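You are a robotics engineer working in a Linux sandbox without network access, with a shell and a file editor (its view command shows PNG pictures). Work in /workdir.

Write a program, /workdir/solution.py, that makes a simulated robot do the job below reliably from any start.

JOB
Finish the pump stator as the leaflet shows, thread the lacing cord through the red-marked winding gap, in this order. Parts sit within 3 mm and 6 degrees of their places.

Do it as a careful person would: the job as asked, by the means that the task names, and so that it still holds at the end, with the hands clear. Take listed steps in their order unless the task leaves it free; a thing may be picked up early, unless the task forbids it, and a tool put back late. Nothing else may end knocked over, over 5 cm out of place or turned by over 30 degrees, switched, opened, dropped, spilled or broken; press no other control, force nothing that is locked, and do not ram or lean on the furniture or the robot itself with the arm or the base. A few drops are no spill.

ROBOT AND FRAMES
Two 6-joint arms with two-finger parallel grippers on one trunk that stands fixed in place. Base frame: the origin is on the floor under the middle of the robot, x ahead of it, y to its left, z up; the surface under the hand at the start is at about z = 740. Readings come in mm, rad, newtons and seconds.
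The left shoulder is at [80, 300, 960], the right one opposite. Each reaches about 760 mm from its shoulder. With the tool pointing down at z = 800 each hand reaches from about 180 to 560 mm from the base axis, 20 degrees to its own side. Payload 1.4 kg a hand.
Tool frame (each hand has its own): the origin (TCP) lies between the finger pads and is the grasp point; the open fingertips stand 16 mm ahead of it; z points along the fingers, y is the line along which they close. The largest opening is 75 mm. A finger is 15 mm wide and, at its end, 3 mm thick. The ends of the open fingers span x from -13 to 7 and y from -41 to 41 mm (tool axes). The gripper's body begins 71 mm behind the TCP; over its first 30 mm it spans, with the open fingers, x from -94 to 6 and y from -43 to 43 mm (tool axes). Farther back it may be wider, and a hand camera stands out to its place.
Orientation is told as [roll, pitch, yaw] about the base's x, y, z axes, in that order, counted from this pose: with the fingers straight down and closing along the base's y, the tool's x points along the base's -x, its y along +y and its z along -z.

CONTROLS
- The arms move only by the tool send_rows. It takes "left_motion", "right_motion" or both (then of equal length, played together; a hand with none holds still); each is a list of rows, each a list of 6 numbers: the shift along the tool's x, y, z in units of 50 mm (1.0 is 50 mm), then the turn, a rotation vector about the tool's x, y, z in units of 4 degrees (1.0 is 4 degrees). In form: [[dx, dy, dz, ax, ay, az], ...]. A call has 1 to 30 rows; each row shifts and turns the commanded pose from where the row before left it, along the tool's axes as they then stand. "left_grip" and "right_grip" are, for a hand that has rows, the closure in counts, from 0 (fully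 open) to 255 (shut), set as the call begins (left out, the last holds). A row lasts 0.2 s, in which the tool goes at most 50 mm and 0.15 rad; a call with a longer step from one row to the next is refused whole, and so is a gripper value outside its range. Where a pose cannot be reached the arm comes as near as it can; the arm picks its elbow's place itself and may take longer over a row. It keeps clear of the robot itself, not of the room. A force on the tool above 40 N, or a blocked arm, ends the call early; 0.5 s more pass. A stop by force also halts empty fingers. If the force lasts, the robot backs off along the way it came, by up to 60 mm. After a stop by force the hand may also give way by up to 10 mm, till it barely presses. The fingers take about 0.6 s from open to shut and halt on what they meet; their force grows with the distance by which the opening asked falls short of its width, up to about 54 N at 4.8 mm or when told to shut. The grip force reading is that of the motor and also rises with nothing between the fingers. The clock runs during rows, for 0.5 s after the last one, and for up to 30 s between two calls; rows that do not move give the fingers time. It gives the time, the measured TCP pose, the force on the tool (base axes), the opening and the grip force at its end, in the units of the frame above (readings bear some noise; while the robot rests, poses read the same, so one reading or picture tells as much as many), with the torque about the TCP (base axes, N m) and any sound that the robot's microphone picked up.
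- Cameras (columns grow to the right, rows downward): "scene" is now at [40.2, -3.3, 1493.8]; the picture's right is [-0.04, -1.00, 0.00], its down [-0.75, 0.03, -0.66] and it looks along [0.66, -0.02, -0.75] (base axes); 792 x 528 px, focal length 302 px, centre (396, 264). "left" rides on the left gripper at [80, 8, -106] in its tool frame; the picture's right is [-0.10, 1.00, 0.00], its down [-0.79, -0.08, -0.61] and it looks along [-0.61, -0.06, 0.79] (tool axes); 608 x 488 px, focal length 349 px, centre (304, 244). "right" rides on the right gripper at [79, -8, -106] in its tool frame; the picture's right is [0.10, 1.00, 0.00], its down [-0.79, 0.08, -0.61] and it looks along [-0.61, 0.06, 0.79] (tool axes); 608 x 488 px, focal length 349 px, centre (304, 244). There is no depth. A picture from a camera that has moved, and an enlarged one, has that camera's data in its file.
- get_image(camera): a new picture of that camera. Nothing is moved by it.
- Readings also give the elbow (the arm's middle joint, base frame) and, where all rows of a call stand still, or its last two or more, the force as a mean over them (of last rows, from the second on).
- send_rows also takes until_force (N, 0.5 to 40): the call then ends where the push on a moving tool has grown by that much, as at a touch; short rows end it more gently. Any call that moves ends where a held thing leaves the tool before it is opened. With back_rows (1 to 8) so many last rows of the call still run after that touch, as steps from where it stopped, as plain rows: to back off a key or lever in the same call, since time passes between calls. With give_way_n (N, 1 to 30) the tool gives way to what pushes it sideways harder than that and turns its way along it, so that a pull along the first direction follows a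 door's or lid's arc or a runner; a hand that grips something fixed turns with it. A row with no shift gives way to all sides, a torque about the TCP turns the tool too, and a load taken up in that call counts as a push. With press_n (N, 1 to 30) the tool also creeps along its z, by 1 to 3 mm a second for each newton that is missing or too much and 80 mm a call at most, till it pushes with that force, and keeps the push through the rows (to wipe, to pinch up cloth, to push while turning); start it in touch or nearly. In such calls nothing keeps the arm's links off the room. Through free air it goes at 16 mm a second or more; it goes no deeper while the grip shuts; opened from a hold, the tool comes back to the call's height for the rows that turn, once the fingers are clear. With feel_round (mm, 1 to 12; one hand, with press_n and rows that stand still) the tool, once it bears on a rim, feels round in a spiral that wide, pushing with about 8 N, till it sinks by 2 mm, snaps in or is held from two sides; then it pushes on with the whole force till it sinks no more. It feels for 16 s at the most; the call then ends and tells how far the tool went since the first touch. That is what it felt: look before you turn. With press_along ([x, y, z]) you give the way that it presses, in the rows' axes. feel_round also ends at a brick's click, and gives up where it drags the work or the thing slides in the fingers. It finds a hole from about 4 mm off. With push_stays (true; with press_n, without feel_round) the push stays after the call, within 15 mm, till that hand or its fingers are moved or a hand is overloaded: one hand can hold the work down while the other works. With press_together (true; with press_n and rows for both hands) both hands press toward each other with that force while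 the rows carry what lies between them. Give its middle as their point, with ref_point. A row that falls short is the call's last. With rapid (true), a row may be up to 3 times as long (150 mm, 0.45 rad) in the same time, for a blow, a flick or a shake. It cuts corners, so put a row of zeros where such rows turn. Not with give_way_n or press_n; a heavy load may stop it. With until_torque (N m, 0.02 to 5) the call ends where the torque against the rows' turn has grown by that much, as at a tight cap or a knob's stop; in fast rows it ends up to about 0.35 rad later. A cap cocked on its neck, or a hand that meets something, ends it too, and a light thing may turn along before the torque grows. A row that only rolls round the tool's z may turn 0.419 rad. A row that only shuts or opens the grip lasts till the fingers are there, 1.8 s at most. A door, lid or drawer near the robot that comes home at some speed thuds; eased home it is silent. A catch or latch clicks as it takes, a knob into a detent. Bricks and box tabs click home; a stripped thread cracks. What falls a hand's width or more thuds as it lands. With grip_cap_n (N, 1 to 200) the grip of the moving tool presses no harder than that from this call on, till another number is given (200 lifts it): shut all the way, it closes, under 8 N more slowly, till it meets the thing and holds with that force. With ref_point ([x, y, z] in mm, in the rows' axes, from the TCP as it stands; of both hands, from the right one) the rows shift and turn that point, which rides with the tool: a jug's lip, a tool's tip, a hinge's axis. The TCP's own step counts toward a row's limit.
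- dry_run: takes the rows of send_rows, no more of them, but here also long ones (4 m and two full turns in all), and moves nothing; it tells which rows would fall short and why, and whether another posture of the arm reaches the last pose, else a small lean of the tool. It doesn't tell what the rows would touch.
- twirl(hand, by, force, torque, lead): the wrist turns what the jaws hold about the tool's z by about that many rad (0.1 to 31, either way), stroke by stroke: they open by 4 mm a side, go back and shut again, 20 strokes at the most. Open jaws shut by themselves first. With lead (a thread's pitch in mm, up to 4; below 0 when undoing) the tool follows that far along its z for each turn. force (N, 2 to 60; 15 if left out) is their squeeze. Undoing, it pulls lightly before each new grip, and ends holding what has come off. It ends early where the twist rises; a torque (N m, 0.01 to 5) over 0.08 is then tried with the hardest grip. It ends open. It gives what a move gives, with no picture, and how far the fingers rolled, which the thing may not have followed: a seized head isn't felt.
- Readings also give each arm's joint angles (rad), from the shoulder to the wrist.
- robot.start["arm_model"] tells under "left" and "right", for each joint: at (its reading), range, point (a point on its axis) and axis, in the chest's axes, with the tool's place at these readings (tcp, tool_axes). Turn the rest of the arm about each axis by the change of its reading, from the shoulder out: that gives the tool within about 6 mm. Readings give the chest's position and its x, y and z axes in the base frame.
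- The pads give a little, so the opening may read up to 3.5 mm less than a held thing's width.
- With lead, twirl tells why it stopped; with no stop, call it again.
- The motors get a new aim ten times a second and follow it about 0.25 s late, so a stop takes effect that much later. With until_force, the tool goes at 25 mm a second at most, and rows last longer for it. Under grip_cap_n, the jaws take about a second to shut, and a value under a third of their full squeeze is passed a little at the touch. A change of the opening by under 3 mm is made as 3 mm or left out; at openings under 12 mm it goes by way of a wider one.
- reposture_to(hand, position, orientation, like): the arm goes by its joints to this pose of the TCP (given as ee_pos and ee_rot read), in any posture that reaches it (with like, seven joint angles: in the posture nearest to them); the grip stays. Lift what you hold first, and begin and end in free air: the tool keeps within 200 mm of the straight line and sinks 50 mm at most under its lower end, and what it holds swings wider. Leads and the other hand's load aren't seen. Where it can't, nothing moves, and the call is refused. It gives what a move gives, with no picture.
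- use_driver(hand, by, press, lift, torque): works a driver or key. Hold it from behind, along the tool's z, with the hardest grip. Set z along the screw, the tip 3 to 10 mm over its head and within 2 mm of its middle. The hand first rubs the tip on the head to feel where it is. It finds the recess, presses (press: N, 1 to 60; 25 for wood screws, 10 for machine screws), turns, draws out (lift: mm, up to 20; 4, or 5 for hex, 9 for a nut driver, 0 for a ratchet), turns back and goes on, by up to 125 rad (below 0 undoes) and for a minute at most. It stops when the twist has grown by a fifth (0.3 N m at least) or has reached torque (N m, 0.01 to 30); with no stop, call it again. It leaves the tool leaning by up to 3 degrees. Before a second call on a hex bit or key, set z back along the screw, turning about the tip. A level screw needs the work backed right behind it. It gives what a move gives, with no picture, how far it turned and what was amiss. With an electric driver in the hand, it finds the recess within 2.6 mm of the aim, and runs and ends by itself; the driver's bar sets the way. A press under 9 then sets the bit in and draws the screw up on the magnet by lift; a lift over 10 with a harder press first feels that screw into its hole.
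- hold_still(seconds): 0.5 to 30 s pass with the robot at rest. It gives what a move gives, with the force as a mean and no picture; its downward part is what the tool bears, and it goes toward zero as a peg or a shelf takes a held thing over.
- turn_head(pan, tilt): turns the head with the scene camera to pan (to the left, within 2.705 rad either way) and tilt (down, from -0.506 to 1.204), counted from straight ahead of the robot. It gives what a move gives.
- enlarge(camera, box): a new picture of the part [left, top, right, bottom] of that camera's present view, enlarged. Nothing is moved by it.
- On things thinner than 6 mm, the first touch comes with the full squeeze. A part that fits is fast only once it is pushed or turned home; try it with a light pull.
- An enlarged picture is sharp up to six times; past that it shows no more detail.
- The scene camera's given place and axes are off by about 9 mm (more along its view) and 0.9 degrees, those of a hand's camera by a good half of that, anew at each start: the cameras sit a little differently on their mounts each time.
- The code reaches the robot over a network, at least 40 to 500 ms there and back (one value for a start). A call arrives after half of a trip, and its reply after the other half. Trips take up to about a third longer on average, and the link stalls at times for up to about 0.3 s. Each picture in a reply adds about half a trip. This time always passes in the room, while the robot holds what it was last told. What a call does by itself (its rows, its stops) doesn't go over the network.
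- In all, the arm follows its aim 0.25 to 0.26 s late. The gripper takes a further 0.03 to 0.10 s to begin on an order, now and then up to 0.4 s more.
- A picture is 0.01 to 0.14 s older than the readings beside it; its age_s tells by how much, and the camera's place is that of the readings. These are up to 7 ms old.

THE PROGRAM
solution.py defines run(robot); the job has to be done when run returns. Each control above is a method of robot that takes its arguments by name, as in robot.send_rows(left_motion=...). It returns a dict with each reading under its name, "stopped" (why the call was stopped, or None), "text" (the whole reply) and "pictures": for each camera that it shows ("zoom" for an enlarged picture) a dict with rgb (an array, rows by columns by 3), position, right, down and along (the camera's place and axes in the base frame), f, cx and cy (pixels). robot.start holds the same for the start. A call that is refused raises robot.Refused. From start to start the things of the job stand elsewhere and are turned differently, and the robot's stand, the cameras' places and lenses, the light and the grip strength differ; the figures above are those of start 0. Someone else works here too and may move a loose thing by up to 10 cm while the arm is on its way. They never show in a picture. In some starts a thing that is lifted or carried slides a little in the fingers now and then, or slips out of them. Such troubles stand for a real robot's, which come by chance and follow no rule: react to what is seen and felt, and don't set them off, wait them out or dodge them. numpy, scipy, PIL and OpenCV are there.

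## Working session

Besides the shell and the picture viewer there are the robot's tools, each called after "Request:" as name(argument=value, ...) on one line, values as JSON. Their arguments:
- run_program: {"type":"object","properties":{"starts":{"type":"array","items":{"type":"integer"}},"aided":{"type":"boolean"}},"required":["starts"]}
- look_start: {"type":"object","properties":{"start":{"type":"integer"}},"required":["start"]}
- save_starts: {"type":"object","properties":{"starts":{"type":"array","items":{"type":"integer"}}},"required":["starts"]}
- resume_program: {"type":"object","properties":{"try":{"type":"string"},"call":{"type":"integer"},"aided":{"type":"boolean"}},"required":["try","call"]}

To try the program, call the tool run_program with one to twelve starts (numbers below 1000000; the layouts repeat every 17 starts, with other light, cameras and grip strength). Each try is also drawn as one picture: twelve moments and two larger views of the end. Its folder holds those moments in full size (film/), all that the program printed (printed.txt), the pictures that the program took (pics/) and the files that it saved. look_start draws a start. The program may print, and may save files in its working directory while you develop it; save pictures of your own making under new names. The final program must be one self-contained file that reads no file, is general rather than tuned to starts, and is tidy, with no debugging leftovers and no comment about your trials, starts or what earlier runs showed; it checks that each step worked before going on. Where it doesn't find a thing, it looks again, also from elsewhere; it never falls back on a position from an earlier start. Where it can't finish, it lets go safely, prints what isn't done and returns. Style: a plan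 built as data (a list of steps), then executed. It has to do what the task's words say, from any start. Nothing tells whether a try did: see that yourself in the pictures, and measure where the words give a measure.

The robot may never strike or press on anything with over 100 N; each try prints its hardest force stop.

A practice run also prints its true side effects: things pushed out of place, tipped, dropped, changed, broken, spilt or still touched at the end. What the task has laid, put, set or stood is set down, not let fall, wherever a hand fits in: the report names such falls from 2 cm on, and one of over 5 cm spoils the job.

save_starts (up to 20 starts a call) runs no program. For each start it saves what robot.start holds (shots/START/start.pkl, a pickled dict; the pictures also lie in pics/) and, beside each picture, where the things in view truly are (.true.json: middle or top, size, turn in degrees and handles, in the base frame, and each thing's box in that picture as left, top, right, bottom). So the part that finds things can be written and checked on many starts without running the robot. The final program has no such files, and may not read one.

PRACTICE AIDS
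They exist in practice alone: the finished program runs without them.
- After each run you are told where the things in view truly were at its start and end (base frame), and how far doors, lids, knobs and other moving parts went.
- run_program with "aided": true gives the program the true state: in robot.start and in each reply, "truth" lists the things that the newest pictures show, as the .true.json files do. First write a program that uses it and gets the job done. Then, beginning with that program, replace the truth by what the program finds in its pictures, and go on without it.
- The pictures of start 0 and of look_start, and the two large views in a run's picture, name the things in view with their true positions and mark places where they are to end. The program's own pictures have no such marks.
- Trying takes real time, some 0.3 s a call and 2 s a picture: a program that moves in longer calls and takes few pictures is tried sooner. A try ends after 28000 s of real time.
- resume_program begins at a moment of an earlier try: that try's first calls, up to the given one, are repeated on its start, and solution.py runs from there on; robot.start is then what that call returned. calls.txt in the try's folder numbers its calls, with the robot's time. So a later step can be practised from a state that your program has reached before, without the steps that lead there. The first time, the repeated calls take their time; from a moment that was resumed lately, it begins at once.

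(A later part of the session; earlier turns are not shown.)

Request:
run_program(starts=[84,101,118,71,88,69], aided=true)

```text
start 84: the program ran to its end; ended at 367 s after 145 calls; force stops 0; side effects: none; picture: runs/026_start84/film.png
truly, at the start (base frame, mm): slot wedge middle [446.0, 465.0, 779.0], turned -90.0 degrees; slot wedge middle [446.0, 429.0, 779.0], turned -90.0 degrees; slot wedge middle [446.0, 393.0, 779.0], turned -90.0 degrees; slot wedge middle [446.0, 357.0, 779.0], turned -90.0 degrees; slot wedge middle [446.0, 321.0, 779.0], turned -90.0 degrees; slot wedge middle [446.0, 285.0, 779.0], turned -90.0 degrees; phase separator middle [425.0, -100.0, 766.0], turned -90.0 degrees; phase separator middle [425.0, -148.0, 766.0], turned -90.0 degrees; phase separator middle [425.0, -196.0, 766.0], turned -90.0 degrees; red lead sleeve middle [425.0, -282.0, 782.0], turned -90.0 degrees; yellow lead sleeve middle [425.0, -319.0, 782.0], turned -90.0 degrees; blue lead sleeve middle [425.0, -245.0, 782.0], turned -90.0 degrees; lacing cord middle [406.0, 47.0, 772.0]; red-marked winding gap top [454.0, 104.0, 843.0], turned -45.0 degrees; lacing bodkin middle [443.0, -6.0, 742.0], turned -90.0 degrees; blue patch lead middle [500.0, 649.0, 743.0]
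truly, at the end (base frame, mm): slot wedge middle [446.0, 465.0, 779.0], turned -90.0 degrees; slot wedge middle [446.0, 429.0, 779.0], turned -90.0 degrees; slot wedge middle [446.0, 393.0, 779.0], turned -90.0 degrees; slot wedge middle [446.0, 357.0, 779.0], turned -90.0 degrees; slot wedge middle [446.0, 321.0, 779.0], turned -90.0 degrees; slot wedge middle [446.0, 285.0, 779.0], turned -90.0 degrees; phase separator middle [425.0, -100.0, 766.0], turned -90.0 degrees; phase separator middle [425.0, -148.0, 766.0], turned -90.0 degrees; phase separator middle [425.0, -196.0, 766.0], turned -90.0 degrees; lacing cord middle [406.0, 77.0, 790.0]; red-marked winding gap top [454.0, 104.0, 843.0], turned -45.0 degrees; lacing bodkin middle [450.0, 100.0, 837.0], turned -135.0 degrees; pump stator leaflet middle [758.0, 133.0, 873.0], turned -85.0 degrees; blue patch lead middle [500.0, 649.0, 743.0]; yellow patch lead middle [400.0, 649.0, 743.0]

start 101: the program ran to its end; ended at 344 s after 139 calls; force stops 0; side effects: none; picture: runs/026_start101/film.png
truly, at the start (base frame, mm): slot wedge middle [446.0, 465.0, 779.0], turned -90.0 degrees; slot wedge middle [446.0, 429.0, 779.0], turned -90.0 degrees; slot wedge middle [446.0, 393.0, 779.0], turned -90.0 degrees; slot wedge middle [446.0, 357.0, 779.0], turned -90.0 degrees; slot wedge middle [446.0, 321.0, 779.0], turned -90.0 degrees; slot wedge middle [446.0, 285.0, 779.0], turned -90.0 degrees; phase separator middle [425.0, -100.0, 766.0], turned -90.0 degrees; phase separator middle [425.0, -148.0, 766.0], turned -90.0 degrees; phase separator middle [425.0, -196.0, 766.0], turned -90.0 degrees; red lead sleeve middle [425.0, -282.0, 782.0], turned -90.0 degrees;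 yellow lead sleeve middle [425.0, -319.0, 782.0], turned -90.0 degrees; blue lead sleeve middle [425.0, -245.0, 782.0], turned -90.0 degrees; lacing cord middle [406.0, 47.0, 772.0]; red-marked winding gap top [454.0, 104.0, 843.0], turned -45.0 degrees; lacing bodkin middle [443.0, -6.0, 742.0], turned -90.0 degrees; pump stator leaflet middle [758.0, 133.0, 873.0], turned -85.0 degrees
truly, at the end (base frame, mm): slot wedge middle [446.0, 465.0, 779.0], turned -90.0 degrees; slot wedge middle [446.0, 429.0, 779.0], turned -90.0 degrees; slot wedge middle [446.0, 393.0, 779.0], turned -90.0 degrees; slot wedge middle [446.0, 357.0, 779.0], turned -90.0 degrees; slot wedge middle [446.0, 321.0, 779.0], turned -90.0 degrees; slot wedge middle [446.0, 285.0, 779.0], turned -90.0 degrees; phase separator middle [425.0, -100.0, 766.0], turned -90.0 degrees; phase separator middle [425.0, -148.0, 766.0], turned -90.0 degrees; phase separator middle [425.0, -196.0, 766.0], turned -90.0 degrees; lacing cord middle [407.0, 78.0, 790.0]; red-marked winding gap top [454.0, 104.0, 843.0], turned -45.0 degrees; lacing bodkin middle [452.0, 102.0, 837.0], turned -135.0 degrees; pump stator leaflet middle [758.0, 133.0, 873.0], turned -85.0 degrees; yellow patch lead middle [400.0, 649.0, 743.0]

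start 118: the program ran to its end; ended at 479 s after 196 calls; force stops 0; side effects: none; picture: runs/026_start118/film.png
truly, at the start (base frame, mm): slot wedge middle [446.0, 465.0, 779.0], turned -90.0 degrees; slot wedge middle [446.0, 429.0, 779.0], turned -90.0 degrees; slot wedge middle [446.0, 393.0, 779.0], turned -90.0 degrees; slot wedge middle [446.0, 357.0, 779.0], turned -90.0 degrees; slot wedge middle [446.0, 321.0, 779.0], turned -90.0 degrees; slot wedge middle [446.0, 285.0, 779.0], turned -90.0 degrees; phase separator middle [425.0, -100.0, 766.0], turned -90.0 degrees; phase separator middle [425.0, -148.0, 766.0], turned -90.0 degrees; phase separator middle [425.0, -196.0, 766.0], turned -90.0 degrees; red lead sleeve middle [425.0, -282.0, 782.0], turned -90.0 degrees; yellow lead sleeve middle [425.0, -319.0, 782.0], turned -90.0 degrees; blue lead sleeve middle [425.0, -245.0, 782.0], turned -90.0 degrees; lacing cord middle [406.0, 47.0, 772.0]; red-marked winding gap top [454.0, 104.0, 843.0], turned -45.0 degrees; lacing bodkin middle [443.0, -6.0, 742.0], turned -90.0 degrees; yellow patch lead middle [400.0, 649.0, 743.0]
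truly, at the end (base frame, mm): slot wedge middle [446.0, 465.0, 779.0], turned -90.0 degrees; slot wedge middle [446.0, 429.0, 779.0], turned -90.0 degrees; slot wedge middle [446.0, 393.0, 779.0], turned -90.0 degrees; slot wedge middle [446.0, 357.0, 779.0], turned -90.0 degrees; slot wedge middle [446.0, 321.0, 779.0], turned -90.0 degrees; slot wedge middle [446.0, 285.0, 779.0], turned -90.0 degrees; phase separator middle [425.0, -100.0, 766.0], turned -90.0 degrees; phase separator middle [425.0, -148.0, 766.0], turned -90.0 degrees; phase separator middle [425.0, -196.0, 766.0], turned -90.0 degrees; blue lead sleeve middle [425.0, -245.0, 782.0], turned -90.0 degrees; lacing cord middle [413.0, 78.0, 789.0]; red-marked winding gap top [454.0, 104.0, 843.0], turned -45.0 degrees; lacing bodkin middle [455.0, 106.0, 836.0], turned -135.0 degrees; pump stator leaflet middle [758.0, 133.0, 873.0], turned -85.0 degrees; blue patch lead middle [500.0, 649.0, 743.0]; yellow patch lead middle [400.0, 649.0, 743.0]

start 71: the program ran to its end; ended at 330 s after 140 calls; force stops 0; side effects: none; picture: runs/026_start71/film.png
truly, at the start (base frame, mm): slot wedge middle [546.0, 315.0, 779.0], turned -90.0 degrees; slot wedge middle [546.0, 279.0, 779.0], turned -90.0 degrees; slot wedge middle [546.0, 243.0, 779.0], turned -90.0 degrees; slot wedge middle [546.0, 207.0, 779.0], turned -90.0 degrees; slot wedge middle [546.0, 171.0, 779.0], turned -90.0 degrees; slot wedge middle [546.0, 135.0, 779.0], turned -90.0 degrees; phase separator middle [525.0, -250.0, 766.0], turned -90.0 degrees; phase separator middle [525.0, -298.0, 766.0], turned -90.0 degrees; phase separator middle [525.0, -346.0, 766.0], turned -90.0 degrees; red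 lead sleeve middle [525.0, -432.0, 782.0], turned -90.0 degrees; yellow lead sleeve middle [525.0, -469.0, 782.0], turned -90.0 degrees; blue lead sleeve middle [525.0, -395.0, 782.0], turned -90.0 degrees; lacing cord middle [503.0, -104.0, 772.0]; red-marked winding gap top [554.0, -46.0, 843.0], turned -45.0 degrees; yellow patch lead middle [500.0, 499.0, 743.0]; blue patch lead middle [600.0, 499.0, 743.0]
truly, at the end (base frame, mm): slot wedge middle [546.0, 315.0, 779.0], turned -90.0 degrees; slot wedge middle [546.0, 279.0, 779.0], turned -90.0 degrees; slot wedge middle [546.0, 243.0, 779.0], turned -90.0 degrees; slot wedge middle [546.0, 207.0, 779.0], turned -90.0 degrees; slot wedge middle [546.0, 171.0, 779.0], turned -90.0 degrees; slot wedge middle [546.0, 135.0, 779.0], turned -90.0 degrees; phase separator middle [525.0, -250.0, 766.0], turned -90.0 degrees; phase separator middle [525.0, -298.0, 766.0], turned -90.0 degrees; phase separator middle [525.0, -346.0, 766.0], turned -90.0 degrees; blue lead sleeve middle [525.0, -395.0, 782.0], turned -90.0 degrees; lacing cord middle [513.0, -71.0, 789.0]; red-marked winding gap top [554.0, -46.0, 843.0], turned -45.0 degrees; lacing bodkin middle [555.0, -43.0, 836.0], turned -135.0 degrees; pump stator leaflet middle [849.0, 106.0, 873.0], turned -77.0 degrees; yellow patch lead middle [500.0, 499.0, 743.0]; blue patch lead middle [600.0, 499.0, 743.0]

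start 88: the program ran to its end; ended at 275 s after 109 calls; force stops 0; side effects: none; picture: runs/026_start88/film.png
truly, at the start (base frame, mm): slot wedge middle [546.0, 315.0, 779.0], turned -90.0 degrees; slot wedge middle [546.0, 279.0, 779.0], turned -90.0 degrees; slot wedge middle [546.0, 243.0, 779.0], turned -90.0 degrees; slot wedge middle [546.0, 207.0, 779.0], turned -90.0 degrees; slot wedge middle [546.0, 171.0, 779.0], turned -90.0 degrees; slot wedge middle [546.0, 135.0, 779.0], turned -90.0 degrees; phase separator middle [525.0, -250.0, 766.0], turned -90.0 degrees; phase separator middle [525.0, -298.0, 766.0], turned -90.0 degrees; phase separator middle [525.0, -346.0, 766.0], turned -90.0 degrees; red lead sleeve middle [525.0, -432.0, 782.0], turned -90.0 degrees; yellow lead sleeve middle [525.0, -469.0, 782.0], turned -90.0 degrees; lacing cord middle [503.0, -104.0, 772.0]; red-marked winding gap top [554.0, -46.0, 843.0], turned -45.0 degrees; yellow patch lead middle [500.0, 499.0, 743.0]; blue patch lead middle [600.0, 499.0, 743.0]; yellow plug middle [474.0, 610.0, 746.0], turned 0.0 degrees
truly, at the end (base frame, mm): slot wedge middle [546.0, 315.0, 779.0], turned -90.0 degrees; slot wedge middle [546.0, 279.0, 779.0], turned -90.0 degrees; slot wedge middle [546.0, 243.0, 779.0], turned -90.0 degrees; slot wedge middle [546.0, 207.0, 779.0], turned -90.0 degrees; slot wedge middle [546.0, 171.0, 779.0], turned -90.0 degrees; slot wedge middle [546.0, 135.0, 779.0], turned -90.0 degrees; phase separator middle [525.0, -250.0, 766.0], turned -90.0 degrees; phase separator middle [525.0, -298.0, 766.0], turned -90.0 degrees; phase separator middle [525.0, -346.0, 766.0], turned -90.0 degrees; lacing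 cord middle [507.0, -73.0, 790.0]; red-marked winding gap top [554.0, -46.0, 843.0], turned -45.0 degrees; lacing bodkin middle [550.0, -51.0, 837.0], turned -140.0 degrees; pump stator leaflet middle [849.0, 106.0, 873.0], turned -77.0 degrees; yellow patch lead middle [500.0, 499.0, 743.0]; blue patch lead middle [600.0, 499.0, 743.0]

start 69: the program ran to its end; ended at 199 s after 86 calls; force stops 0; side effects: none; picture: runs/026_start69/film.png
truly, at the start (base frame, mm): slot wedge middle [496.0, 365.0, 779.0], turned -90.0 degrees; slot wedge middle [496.0, 329.0, 779.0], turned -90.0 degrees; slot wedge middle [496.0, 293.0, 779.0], turned -90.0 degrees; slot wedge middle [496.0, 257.0, 779.0], turned -90.0 degrees; slot wedge middle [496.0, 221.0, 779.0], turned -90.0 degrees; slot wedge middle [496.0, 185.0, 779.0], turned -90.0 degrees; phase separator middle [475.0, -200.0, 766.0], turned -90.0 degrees; phase separator middle [475.0, -248.0, 766.0], turned -90.0 degrees; phase separator middle [475.0, -296.0, 766.0], turned -90.0 degrees; red lead sleeve middle [475.0, -382.0, 782.0], turned -90.0 degrees; yellow lead sleeve middle [475.0, -419.0, 782.0], turned -90.0 degrees; blue lead sleeve middle [475.0, -345.0, 782.0], turned -90.0 degrees; lacing cord middle [454.0, -55.0, 772.0]; red-marked winding gap top [504.0, 4.0, 843.0], turned -45.0 degrees; lacing bodkin middle [488.0, -113.0, 746.0], turned -91.0 degrees; yellow patch lead middle [450.0, 549.0, 743.0]
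truly, at the end (base frame, mm): slot wedge middle [496.0, 365.0, 779.0], turned -90.0 degrees; slot wedge middle [496.0, 329.0, 779.0], turned -90.0 degrees; slot wedge middle [496.0, 293.0, 779.0], turned -90.0 degrees; slot wedge middle [496.0, 257.0, 779.0], turned -90.0 degrees; slot wedge middle [496.0, 221.0, 779.0], turned -90.0 degrees; slot wedge middle [496.0, 185.0, 779.0], turned -90.0 degrees; phase separator middle [475.0, -200.0, 766.0], turned -90.0 degrees; phase separator middle [475.0, -248.0, 766.0], turned -90.0 degrees; phase separator middle [475.0, -296.0, 766.0], turned -90.0 degrees; lacing cord middle [459.0, -23.0, 790.0]; red-marked winding gap top [504.0, 4.0, 843.0], turned -45.0 degrees; lacing bodkin middle [504.0, 4.0, 837.0], turned -135.0 degrees; pump stator leaflet middle [770.0, 58.0, 873.0], turned -95.0 degrees; yellow patch lead middle [450.0, 549.0, 743.0]; blue patch lead middle [550.0, 549.0, 743.0]
```

```bash
cd /workdir/dev; for r in 84 101 118 71 88 69; do echo == $r; awk '/===== 17/{f=1} f' /workdir/runs/026_start$r/log.txt | grep "chain\|TRUTH\| sweep [0-9]\|TROUBLE\|STOPPED\|TEXT\|closed\|SLID\|ENTRY" | sed 's/  */ /g; s/TRUTH lacing bodkin/T/; s/[(), ]\+/ /g' | cut -d' ' -f5- | cut -c1-60 | tr '\n' '|'; echo; done; grep "  sweep\|swept from" /workdir/runs/026_start84/log.txt | head -24 | cut -c18-120
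```

```text
== 84
T [ -52. -151. -93.] t90 y-90 |sweep 24 2.00 right [-0. 0.5 -0.87] [ 7.01 -1.89 22.36] |T [ -36. -151. -93.] t90 y-97 |chain 12.87 [ 'right' 152 ] 18.00 |closed 1.70 [-1.04 -0.48 0.01 -0.17 -0.31 -0.01] [-0.58 -0.4|chain 6.00 [ 'right' 204 ] 18.00 |ENTRY True -8.26 [-0.22 0.22 -0.87] |TRUTH lbo a-135.0 r63.6 z2 t90 y-135 |TRUTH lbo a-135.0 r63.6 z2 t90 y-135 |TRUTH lbo a-135.0 r63.6 z2 t90 y-135 |
== 101
T [ -52. -151. -93.] t90 y-90 |sweep 26 1.22 right [-0. 0.26 -0.97] [ 6.99 2.64 22.27] |T [ -36. -151. -93.] t90 y-89 |chain 11.74 [ 'right' 154 ] 15.00 |closed 1.50 [-0.11 0.28 -0.17 -0.08 -0.01 -0.03] [-1.51 -0.5|chain 4.50 [ 'right' 204 ] 15.00 |ENTRY True -6.76 [-0.5 0.5 0.85] |TRUTH lbo a-135.0 r60.8 z2 t90 y-135 |TRUTH lbo a-135.0 r60.8 z2 t90 y-135 |
== 118
T [ -52. -151. -93.] t90 y-90 |sweep 25 1.31 right [-0. 0.26 -0.97] [ 6.99 2.64 22.27] |TROUBLE the lacing bodkin is not where it should be Tracebac|seat |T [ -52. -151. -93.] t90 y-90 |sweep 25 1.28 right [-0. 0.26 -0.97] [ 6.99 2.65 22.27] |T [ -48. -151. -94.] t180 y-90 |sweep 36 2.03 right [-0. 0.5 -0.87] [ 7. -1.94 22.36] |T [ -32. -151. -94.] t180 y-95 |chain 15.51 [ 'right' 111 ] 12.00 |closed 3.20 [-1.11 0.15 0.37 -0.19 -0.38 0.02] [-1.73 -0.92 |chain 4.46 [ 'right' 204 ] 12.00 |ENTRY True -6.33 [-0.25 0.25 -1.25] |TRUTH lbo a-135.7 r55.9 z1 t180 y-135 |TRUTH lbo a-135.7 r55.9 z1 t180 y-135 |
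== 71
T [ -56. -147. -89.] t90 y-94 |sweep 29 3.71 right [ 0.04 0.5 -0.87] [ 6.82 -2.49 20.36] |T [ -30. -147. -94.] t180 y-96 |chain 18.00 [ 'right' 111 ] 12.00 |closed 3.60 [-1.39 -0.72 -0.17 0.59 -0.33 -0.33] [ 2.04 -0.8|chain 4.05 [ 'right' 204 ] 12.00 |ENTRY True -8.50 [ 0.1 -0.1 -0.4] |TRUTH lbo a-136.5 r55.2 z1 t180 y-135 |TRUTH lbo a-136.5 r55.2 z1 t180 y-135 |
== 88
T [ -56. -147. -89.] t90 y-94 |chain 71.82 [ 'right' 80 'left' 184 'right' 40 ] 12.00 |closed 1.70 [-0.62 -0.2 -1.21 0.2 0.31 -0.2 ] [-1.05 -0.17 0|T [ -23. -152. -93.] t90 y-96 |chain 13.12 [ 'right' 152 ] 18.00 |closed 1.70 [-0.75 -0.11 -0.53 0.1 -0.34 -0.16] [ 0.24 -0.43|chain 6.00 [ 'right' 204 ] 18.00 |ENTRY True -7.89 [ 0.14 -0.14 -0.25] |TRUTH lbo a-134.4 r64.4 z2 t90 y-140 |TRUTH lbo a-134.4 r64.4 z2 t90 y-140 |
== 69
T [ -57. -158. -89.] t90 y-91 |chain 13.44 [ 'right' 153 ] 12.00 |closed 1.60 [-0.18 -0.2 -0.1 0.14 -0.26 -0.47] [ 1.09 -0.23 |chain 3.10 [ 'right' 204 ] 12.00 |ENTRY True -7.67 [ 0.02 -0.02 0.44] |TRUTH lbo a-135.0 r58.0 z2 t90 y-135 |TRUTH lbo a-135.0 r58.0 z2 t90 y-135 |
ept from -2.66 [ov20]
sweep [-0.48  0.18 -2.71] [-1.1   0.06 -4.86] [-0.9 -0.9  1.5] 
sweep [-0.48  0.18 -2.71] [ 0.1   0.07 -4.66] [-1.1 -1.   2.1] 
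sweep [-0.07  0.09 -2.76] [ 0.89  0.17 -4.61] [-1.4 -0.6  2. ] 
sweep [ 0.63 -0.2  -2.78] [ 1.39  0.47 -4.64] [-1.8 -1.2  3. ] 
sweep [ 1.23 -0.09 -2.7 ] [ 1.99  0.36 -4.74] [-2.2 -0.7  0.2] 
sweep [ 1.62 -0.19 -2.86] [ 2.8   0.47 -4.49] [-2.8 -1.7  1.9] 
sweep [ 2.42 -0.17 -2.59] [ 3.2   0.46 -4.93] [-2.  -1.4 -0.2] 
sweep [ 2.42 -0.07 -2.59] [ 4.4   0.37 -4.66] [-2.  -1.1  0.7] 
sweep [ 5.51  0.9  -2.66] [ 2.51 -0.6  -4.59] [-1.8 -0.8  0.8] 
sweep [ 7.31  0.83 -2.63] [ 1.91 -0.52 -4.68] [-2.2 -1.4  0.6] 
sweep [ 8.62  0.75 -5.54] [ 1.8  -0.43 -1.75] [-0.9 -0.6  0. ] 
sweep [ 9.71  1.39 -6.39] [ 0.71 -1.07 -3.8 ] [-2.2 -0.7  0.9] 
sweep [ 9.71  1.39 -6.39] [ 0.71 -1.07 -4.66] [-1.6 -0.5  0.2] 
sweep [10.01  1.6  -6.33] [ 1.61 -1.27 -4.72] [-1.2 -1.4  1.2] 
sweep [10.72  1.2  -6.44] [ 2.1  -0.87 -4.55] [-2.3 -0.7  0.5] 
sweep [11.02  1.11 -6.26] [ 3.   -0.77 -4.83] [-2.  -0.2  1. ] 
sweep [11.81  1.02 -6.31] [ 3.41 -0.67 -4.61] [-2.2 -0.6  0.2] 
sweep [12.31  1.34 -6.21] [ 4.11 -0.98 -4.76] [-1.7  0.3 -0.1] 
sweep [14.79  3.02 -5.51] [ 2.83 -2.65 -5.35] [1.8 1.1 0.5] 
sweep [15.09  2.51 -5.72] [ 3.73 -2.14 -4.46] [-1.9 -0.7  0.2] 
sweep [16.4   2.85 -6.63] [ 3.62 -2.46 -3.75] [-8.1 -3.8  1.5] 
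sweep [17.79  3.79 -6.68] [ 2.23 -3.41 -4.61] [-2.3 -1.2  2.1] 
sweep [17.89  3.8  -6.49] [ 3.33 -3.41 -4.85] [-2.5 -0.8  0.6] 
```

```bash
cd /workdir/dev; ls; cat drive.json; wc -l *.py; cat build.py; cat ../solution.py
```

```text
__pycache__
arm.py
ba.py
bak
bench.py
body.py
build.py
calfit.py
calmodel.py
dbg.py
devlog.py
drive.json
drive.py
e1.py
e10.py
e11.py
e12.py
e2.py
e3.py
e4.py
e5.py
e6.py
e7.py
e8.py
e9.py
ed.py
eyes.py
feas.py
feas2.py
fing.py
geom.py
grips.py
hands.py
header.txt
job.py
kin.py
lace.py
lg
off.py
old_grips.py
old_work.py
ov.py
ov2.py
py
reach.py
resid.py
shapes.py
sheet.py
sm
vision.py
work.py
xl.py
xp1.py
{"all":{"limit":2400,"skip":[5,6,7,8,9,10,11,12,13,14,15,16],"stop":19}}
   221 arm.py
    41 ba.py
   136 bench.py
   115 body.py
    30 build.py
    19 calfit.py
    43 calmodel.py
    14 dbg.py
    88 devlog.py
    29 drive.py
    19 e1.py
    11 e10.py
    37 e11.py
    13 e12.py
    23 e2.py
    23 e3.py
    26 e4.py
    35 e5.py
    37 e6.py
    29 e7.py
    57 e8.py
    41 e9.py
     4 ed.py
   231 eyes.py
    35 feas.py
    26 feas2.py
    28 fing.py
   114 geom.py
   305 grips.py
   298 hands.py
   100 job.py
    40 kin.py
   143 lace.py
    29 off.py
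    38 old_grips.py
    74 old_work.py
     4 ov.py
    12 ov2.py
    37 reach.py
    29 resid.py
   300 shapes.py
    17 sheet.py
   290 vision.py
   242 work.py
    56 xl.py
    20 xp1.py
  3559 total
"""concatenate the modules into one file without the development calls: build.py OUT"""
import ast,re,sys,builtins,symtable
MODULES='geom vision shapes body arm bench eyes grips hands work lace job'.split()
DEV={'log','log_truth','checkpoint'}
def strip(src):
    tree=ast.parse(src); drop=set()
    def dev(n):
        if isinstance(n,ast.Expr) and isinstance(n.value,ast.Call) and getattr(n.value.func,'id','') in DEV: return True
        if isinstance(n,(ast.For,ast.If)) and not n.orelse and all(dev(b) for b in n.body): return True
        return isinstance(n,ast.ImportFrom) and n.module in MODULES
    for n in ast.walk(tree):
        if isinstance(n,ast.stmt) and dev(n): drop|=set(range(n.lineno,n.end_lineno+1))
    return '\n'.join(l for k,l in enumerate(src.split('\n'),1) if k not in drop).strip('\n')
head=open('/workdir/dev/header.txt').read()
text=head+'\n\n\n'.join(strip(open(f'/workdir/dev/{m}.py').read()) for m in MODULES)+'\n'
top=symtable.symtable(text,'solution','exec'); known={s.get_name() for s in top.get_symbols() if s.is_assigned() or s.is_imported() or s.is_namespace()}|set(dir(builtins))
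def walk(t):
    for s in t.get_symbols():
        if s.is_global() and s.is_referenced() and s.get_name() not in known: print('UNKNOWN',s.get_name(),'in',t.get_name())
        if t.get_type()=='function' and s.is_local() and s.is_assigned() and not s.is_referenced() and s.get_name()!='_' and not any(s.get_name() in c.get_identifiers() for c in allkids(t)): print('unused',s.get_name(),'in',t.get_name())
    for c in t.get_children(): walk(c)
def allkids(t): return [k for c in t.get_children() for k in [c]+allkids(c)]
walk(top)
tree=ast.parse(text)
attrs={n.attr for n in ast.walk(tree) if isinstance(n,ast.Attribute)}|{n.id for n in ast.walk(tree) if isinstance(n,ast.Name) and isinstance(n.ctx,ast.Load)}
defs={n.name for n in ast.walk(tree) if isinstance(n,(ast.FunctionDef,ast.ClassDef))}|{n.id for n in ast.walk(tree) if isinstance(n,ast.Name) and isinstance(n.ctx,ast.Store)}|{n.attr for n in ast.walk(tree) if isinstance(n,ast.Attribute) and isinstance(n.ctx,ast.Store)}
print('never used:',sorted(d for d in defs-attrs if d not in('run','_','__init__')))
print('self.? :',sorted({n.attr for n in ast.walk(tree) if isinstance(n,ast.Attribute) and getattr(n.value,'id','') in('self','arm','seat','part','Job','Stator','Gripper','giver','taker')}-defs))
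print('long lines:',[k for k,l in enumerate(text.split('\n'),1) if len(l)>140], 'lines',text.count('\n'))
open(sys.argv[1],'w').write(text)
import sys
sys.path.insert(0,'/workdir/dev')
from drive import run
```

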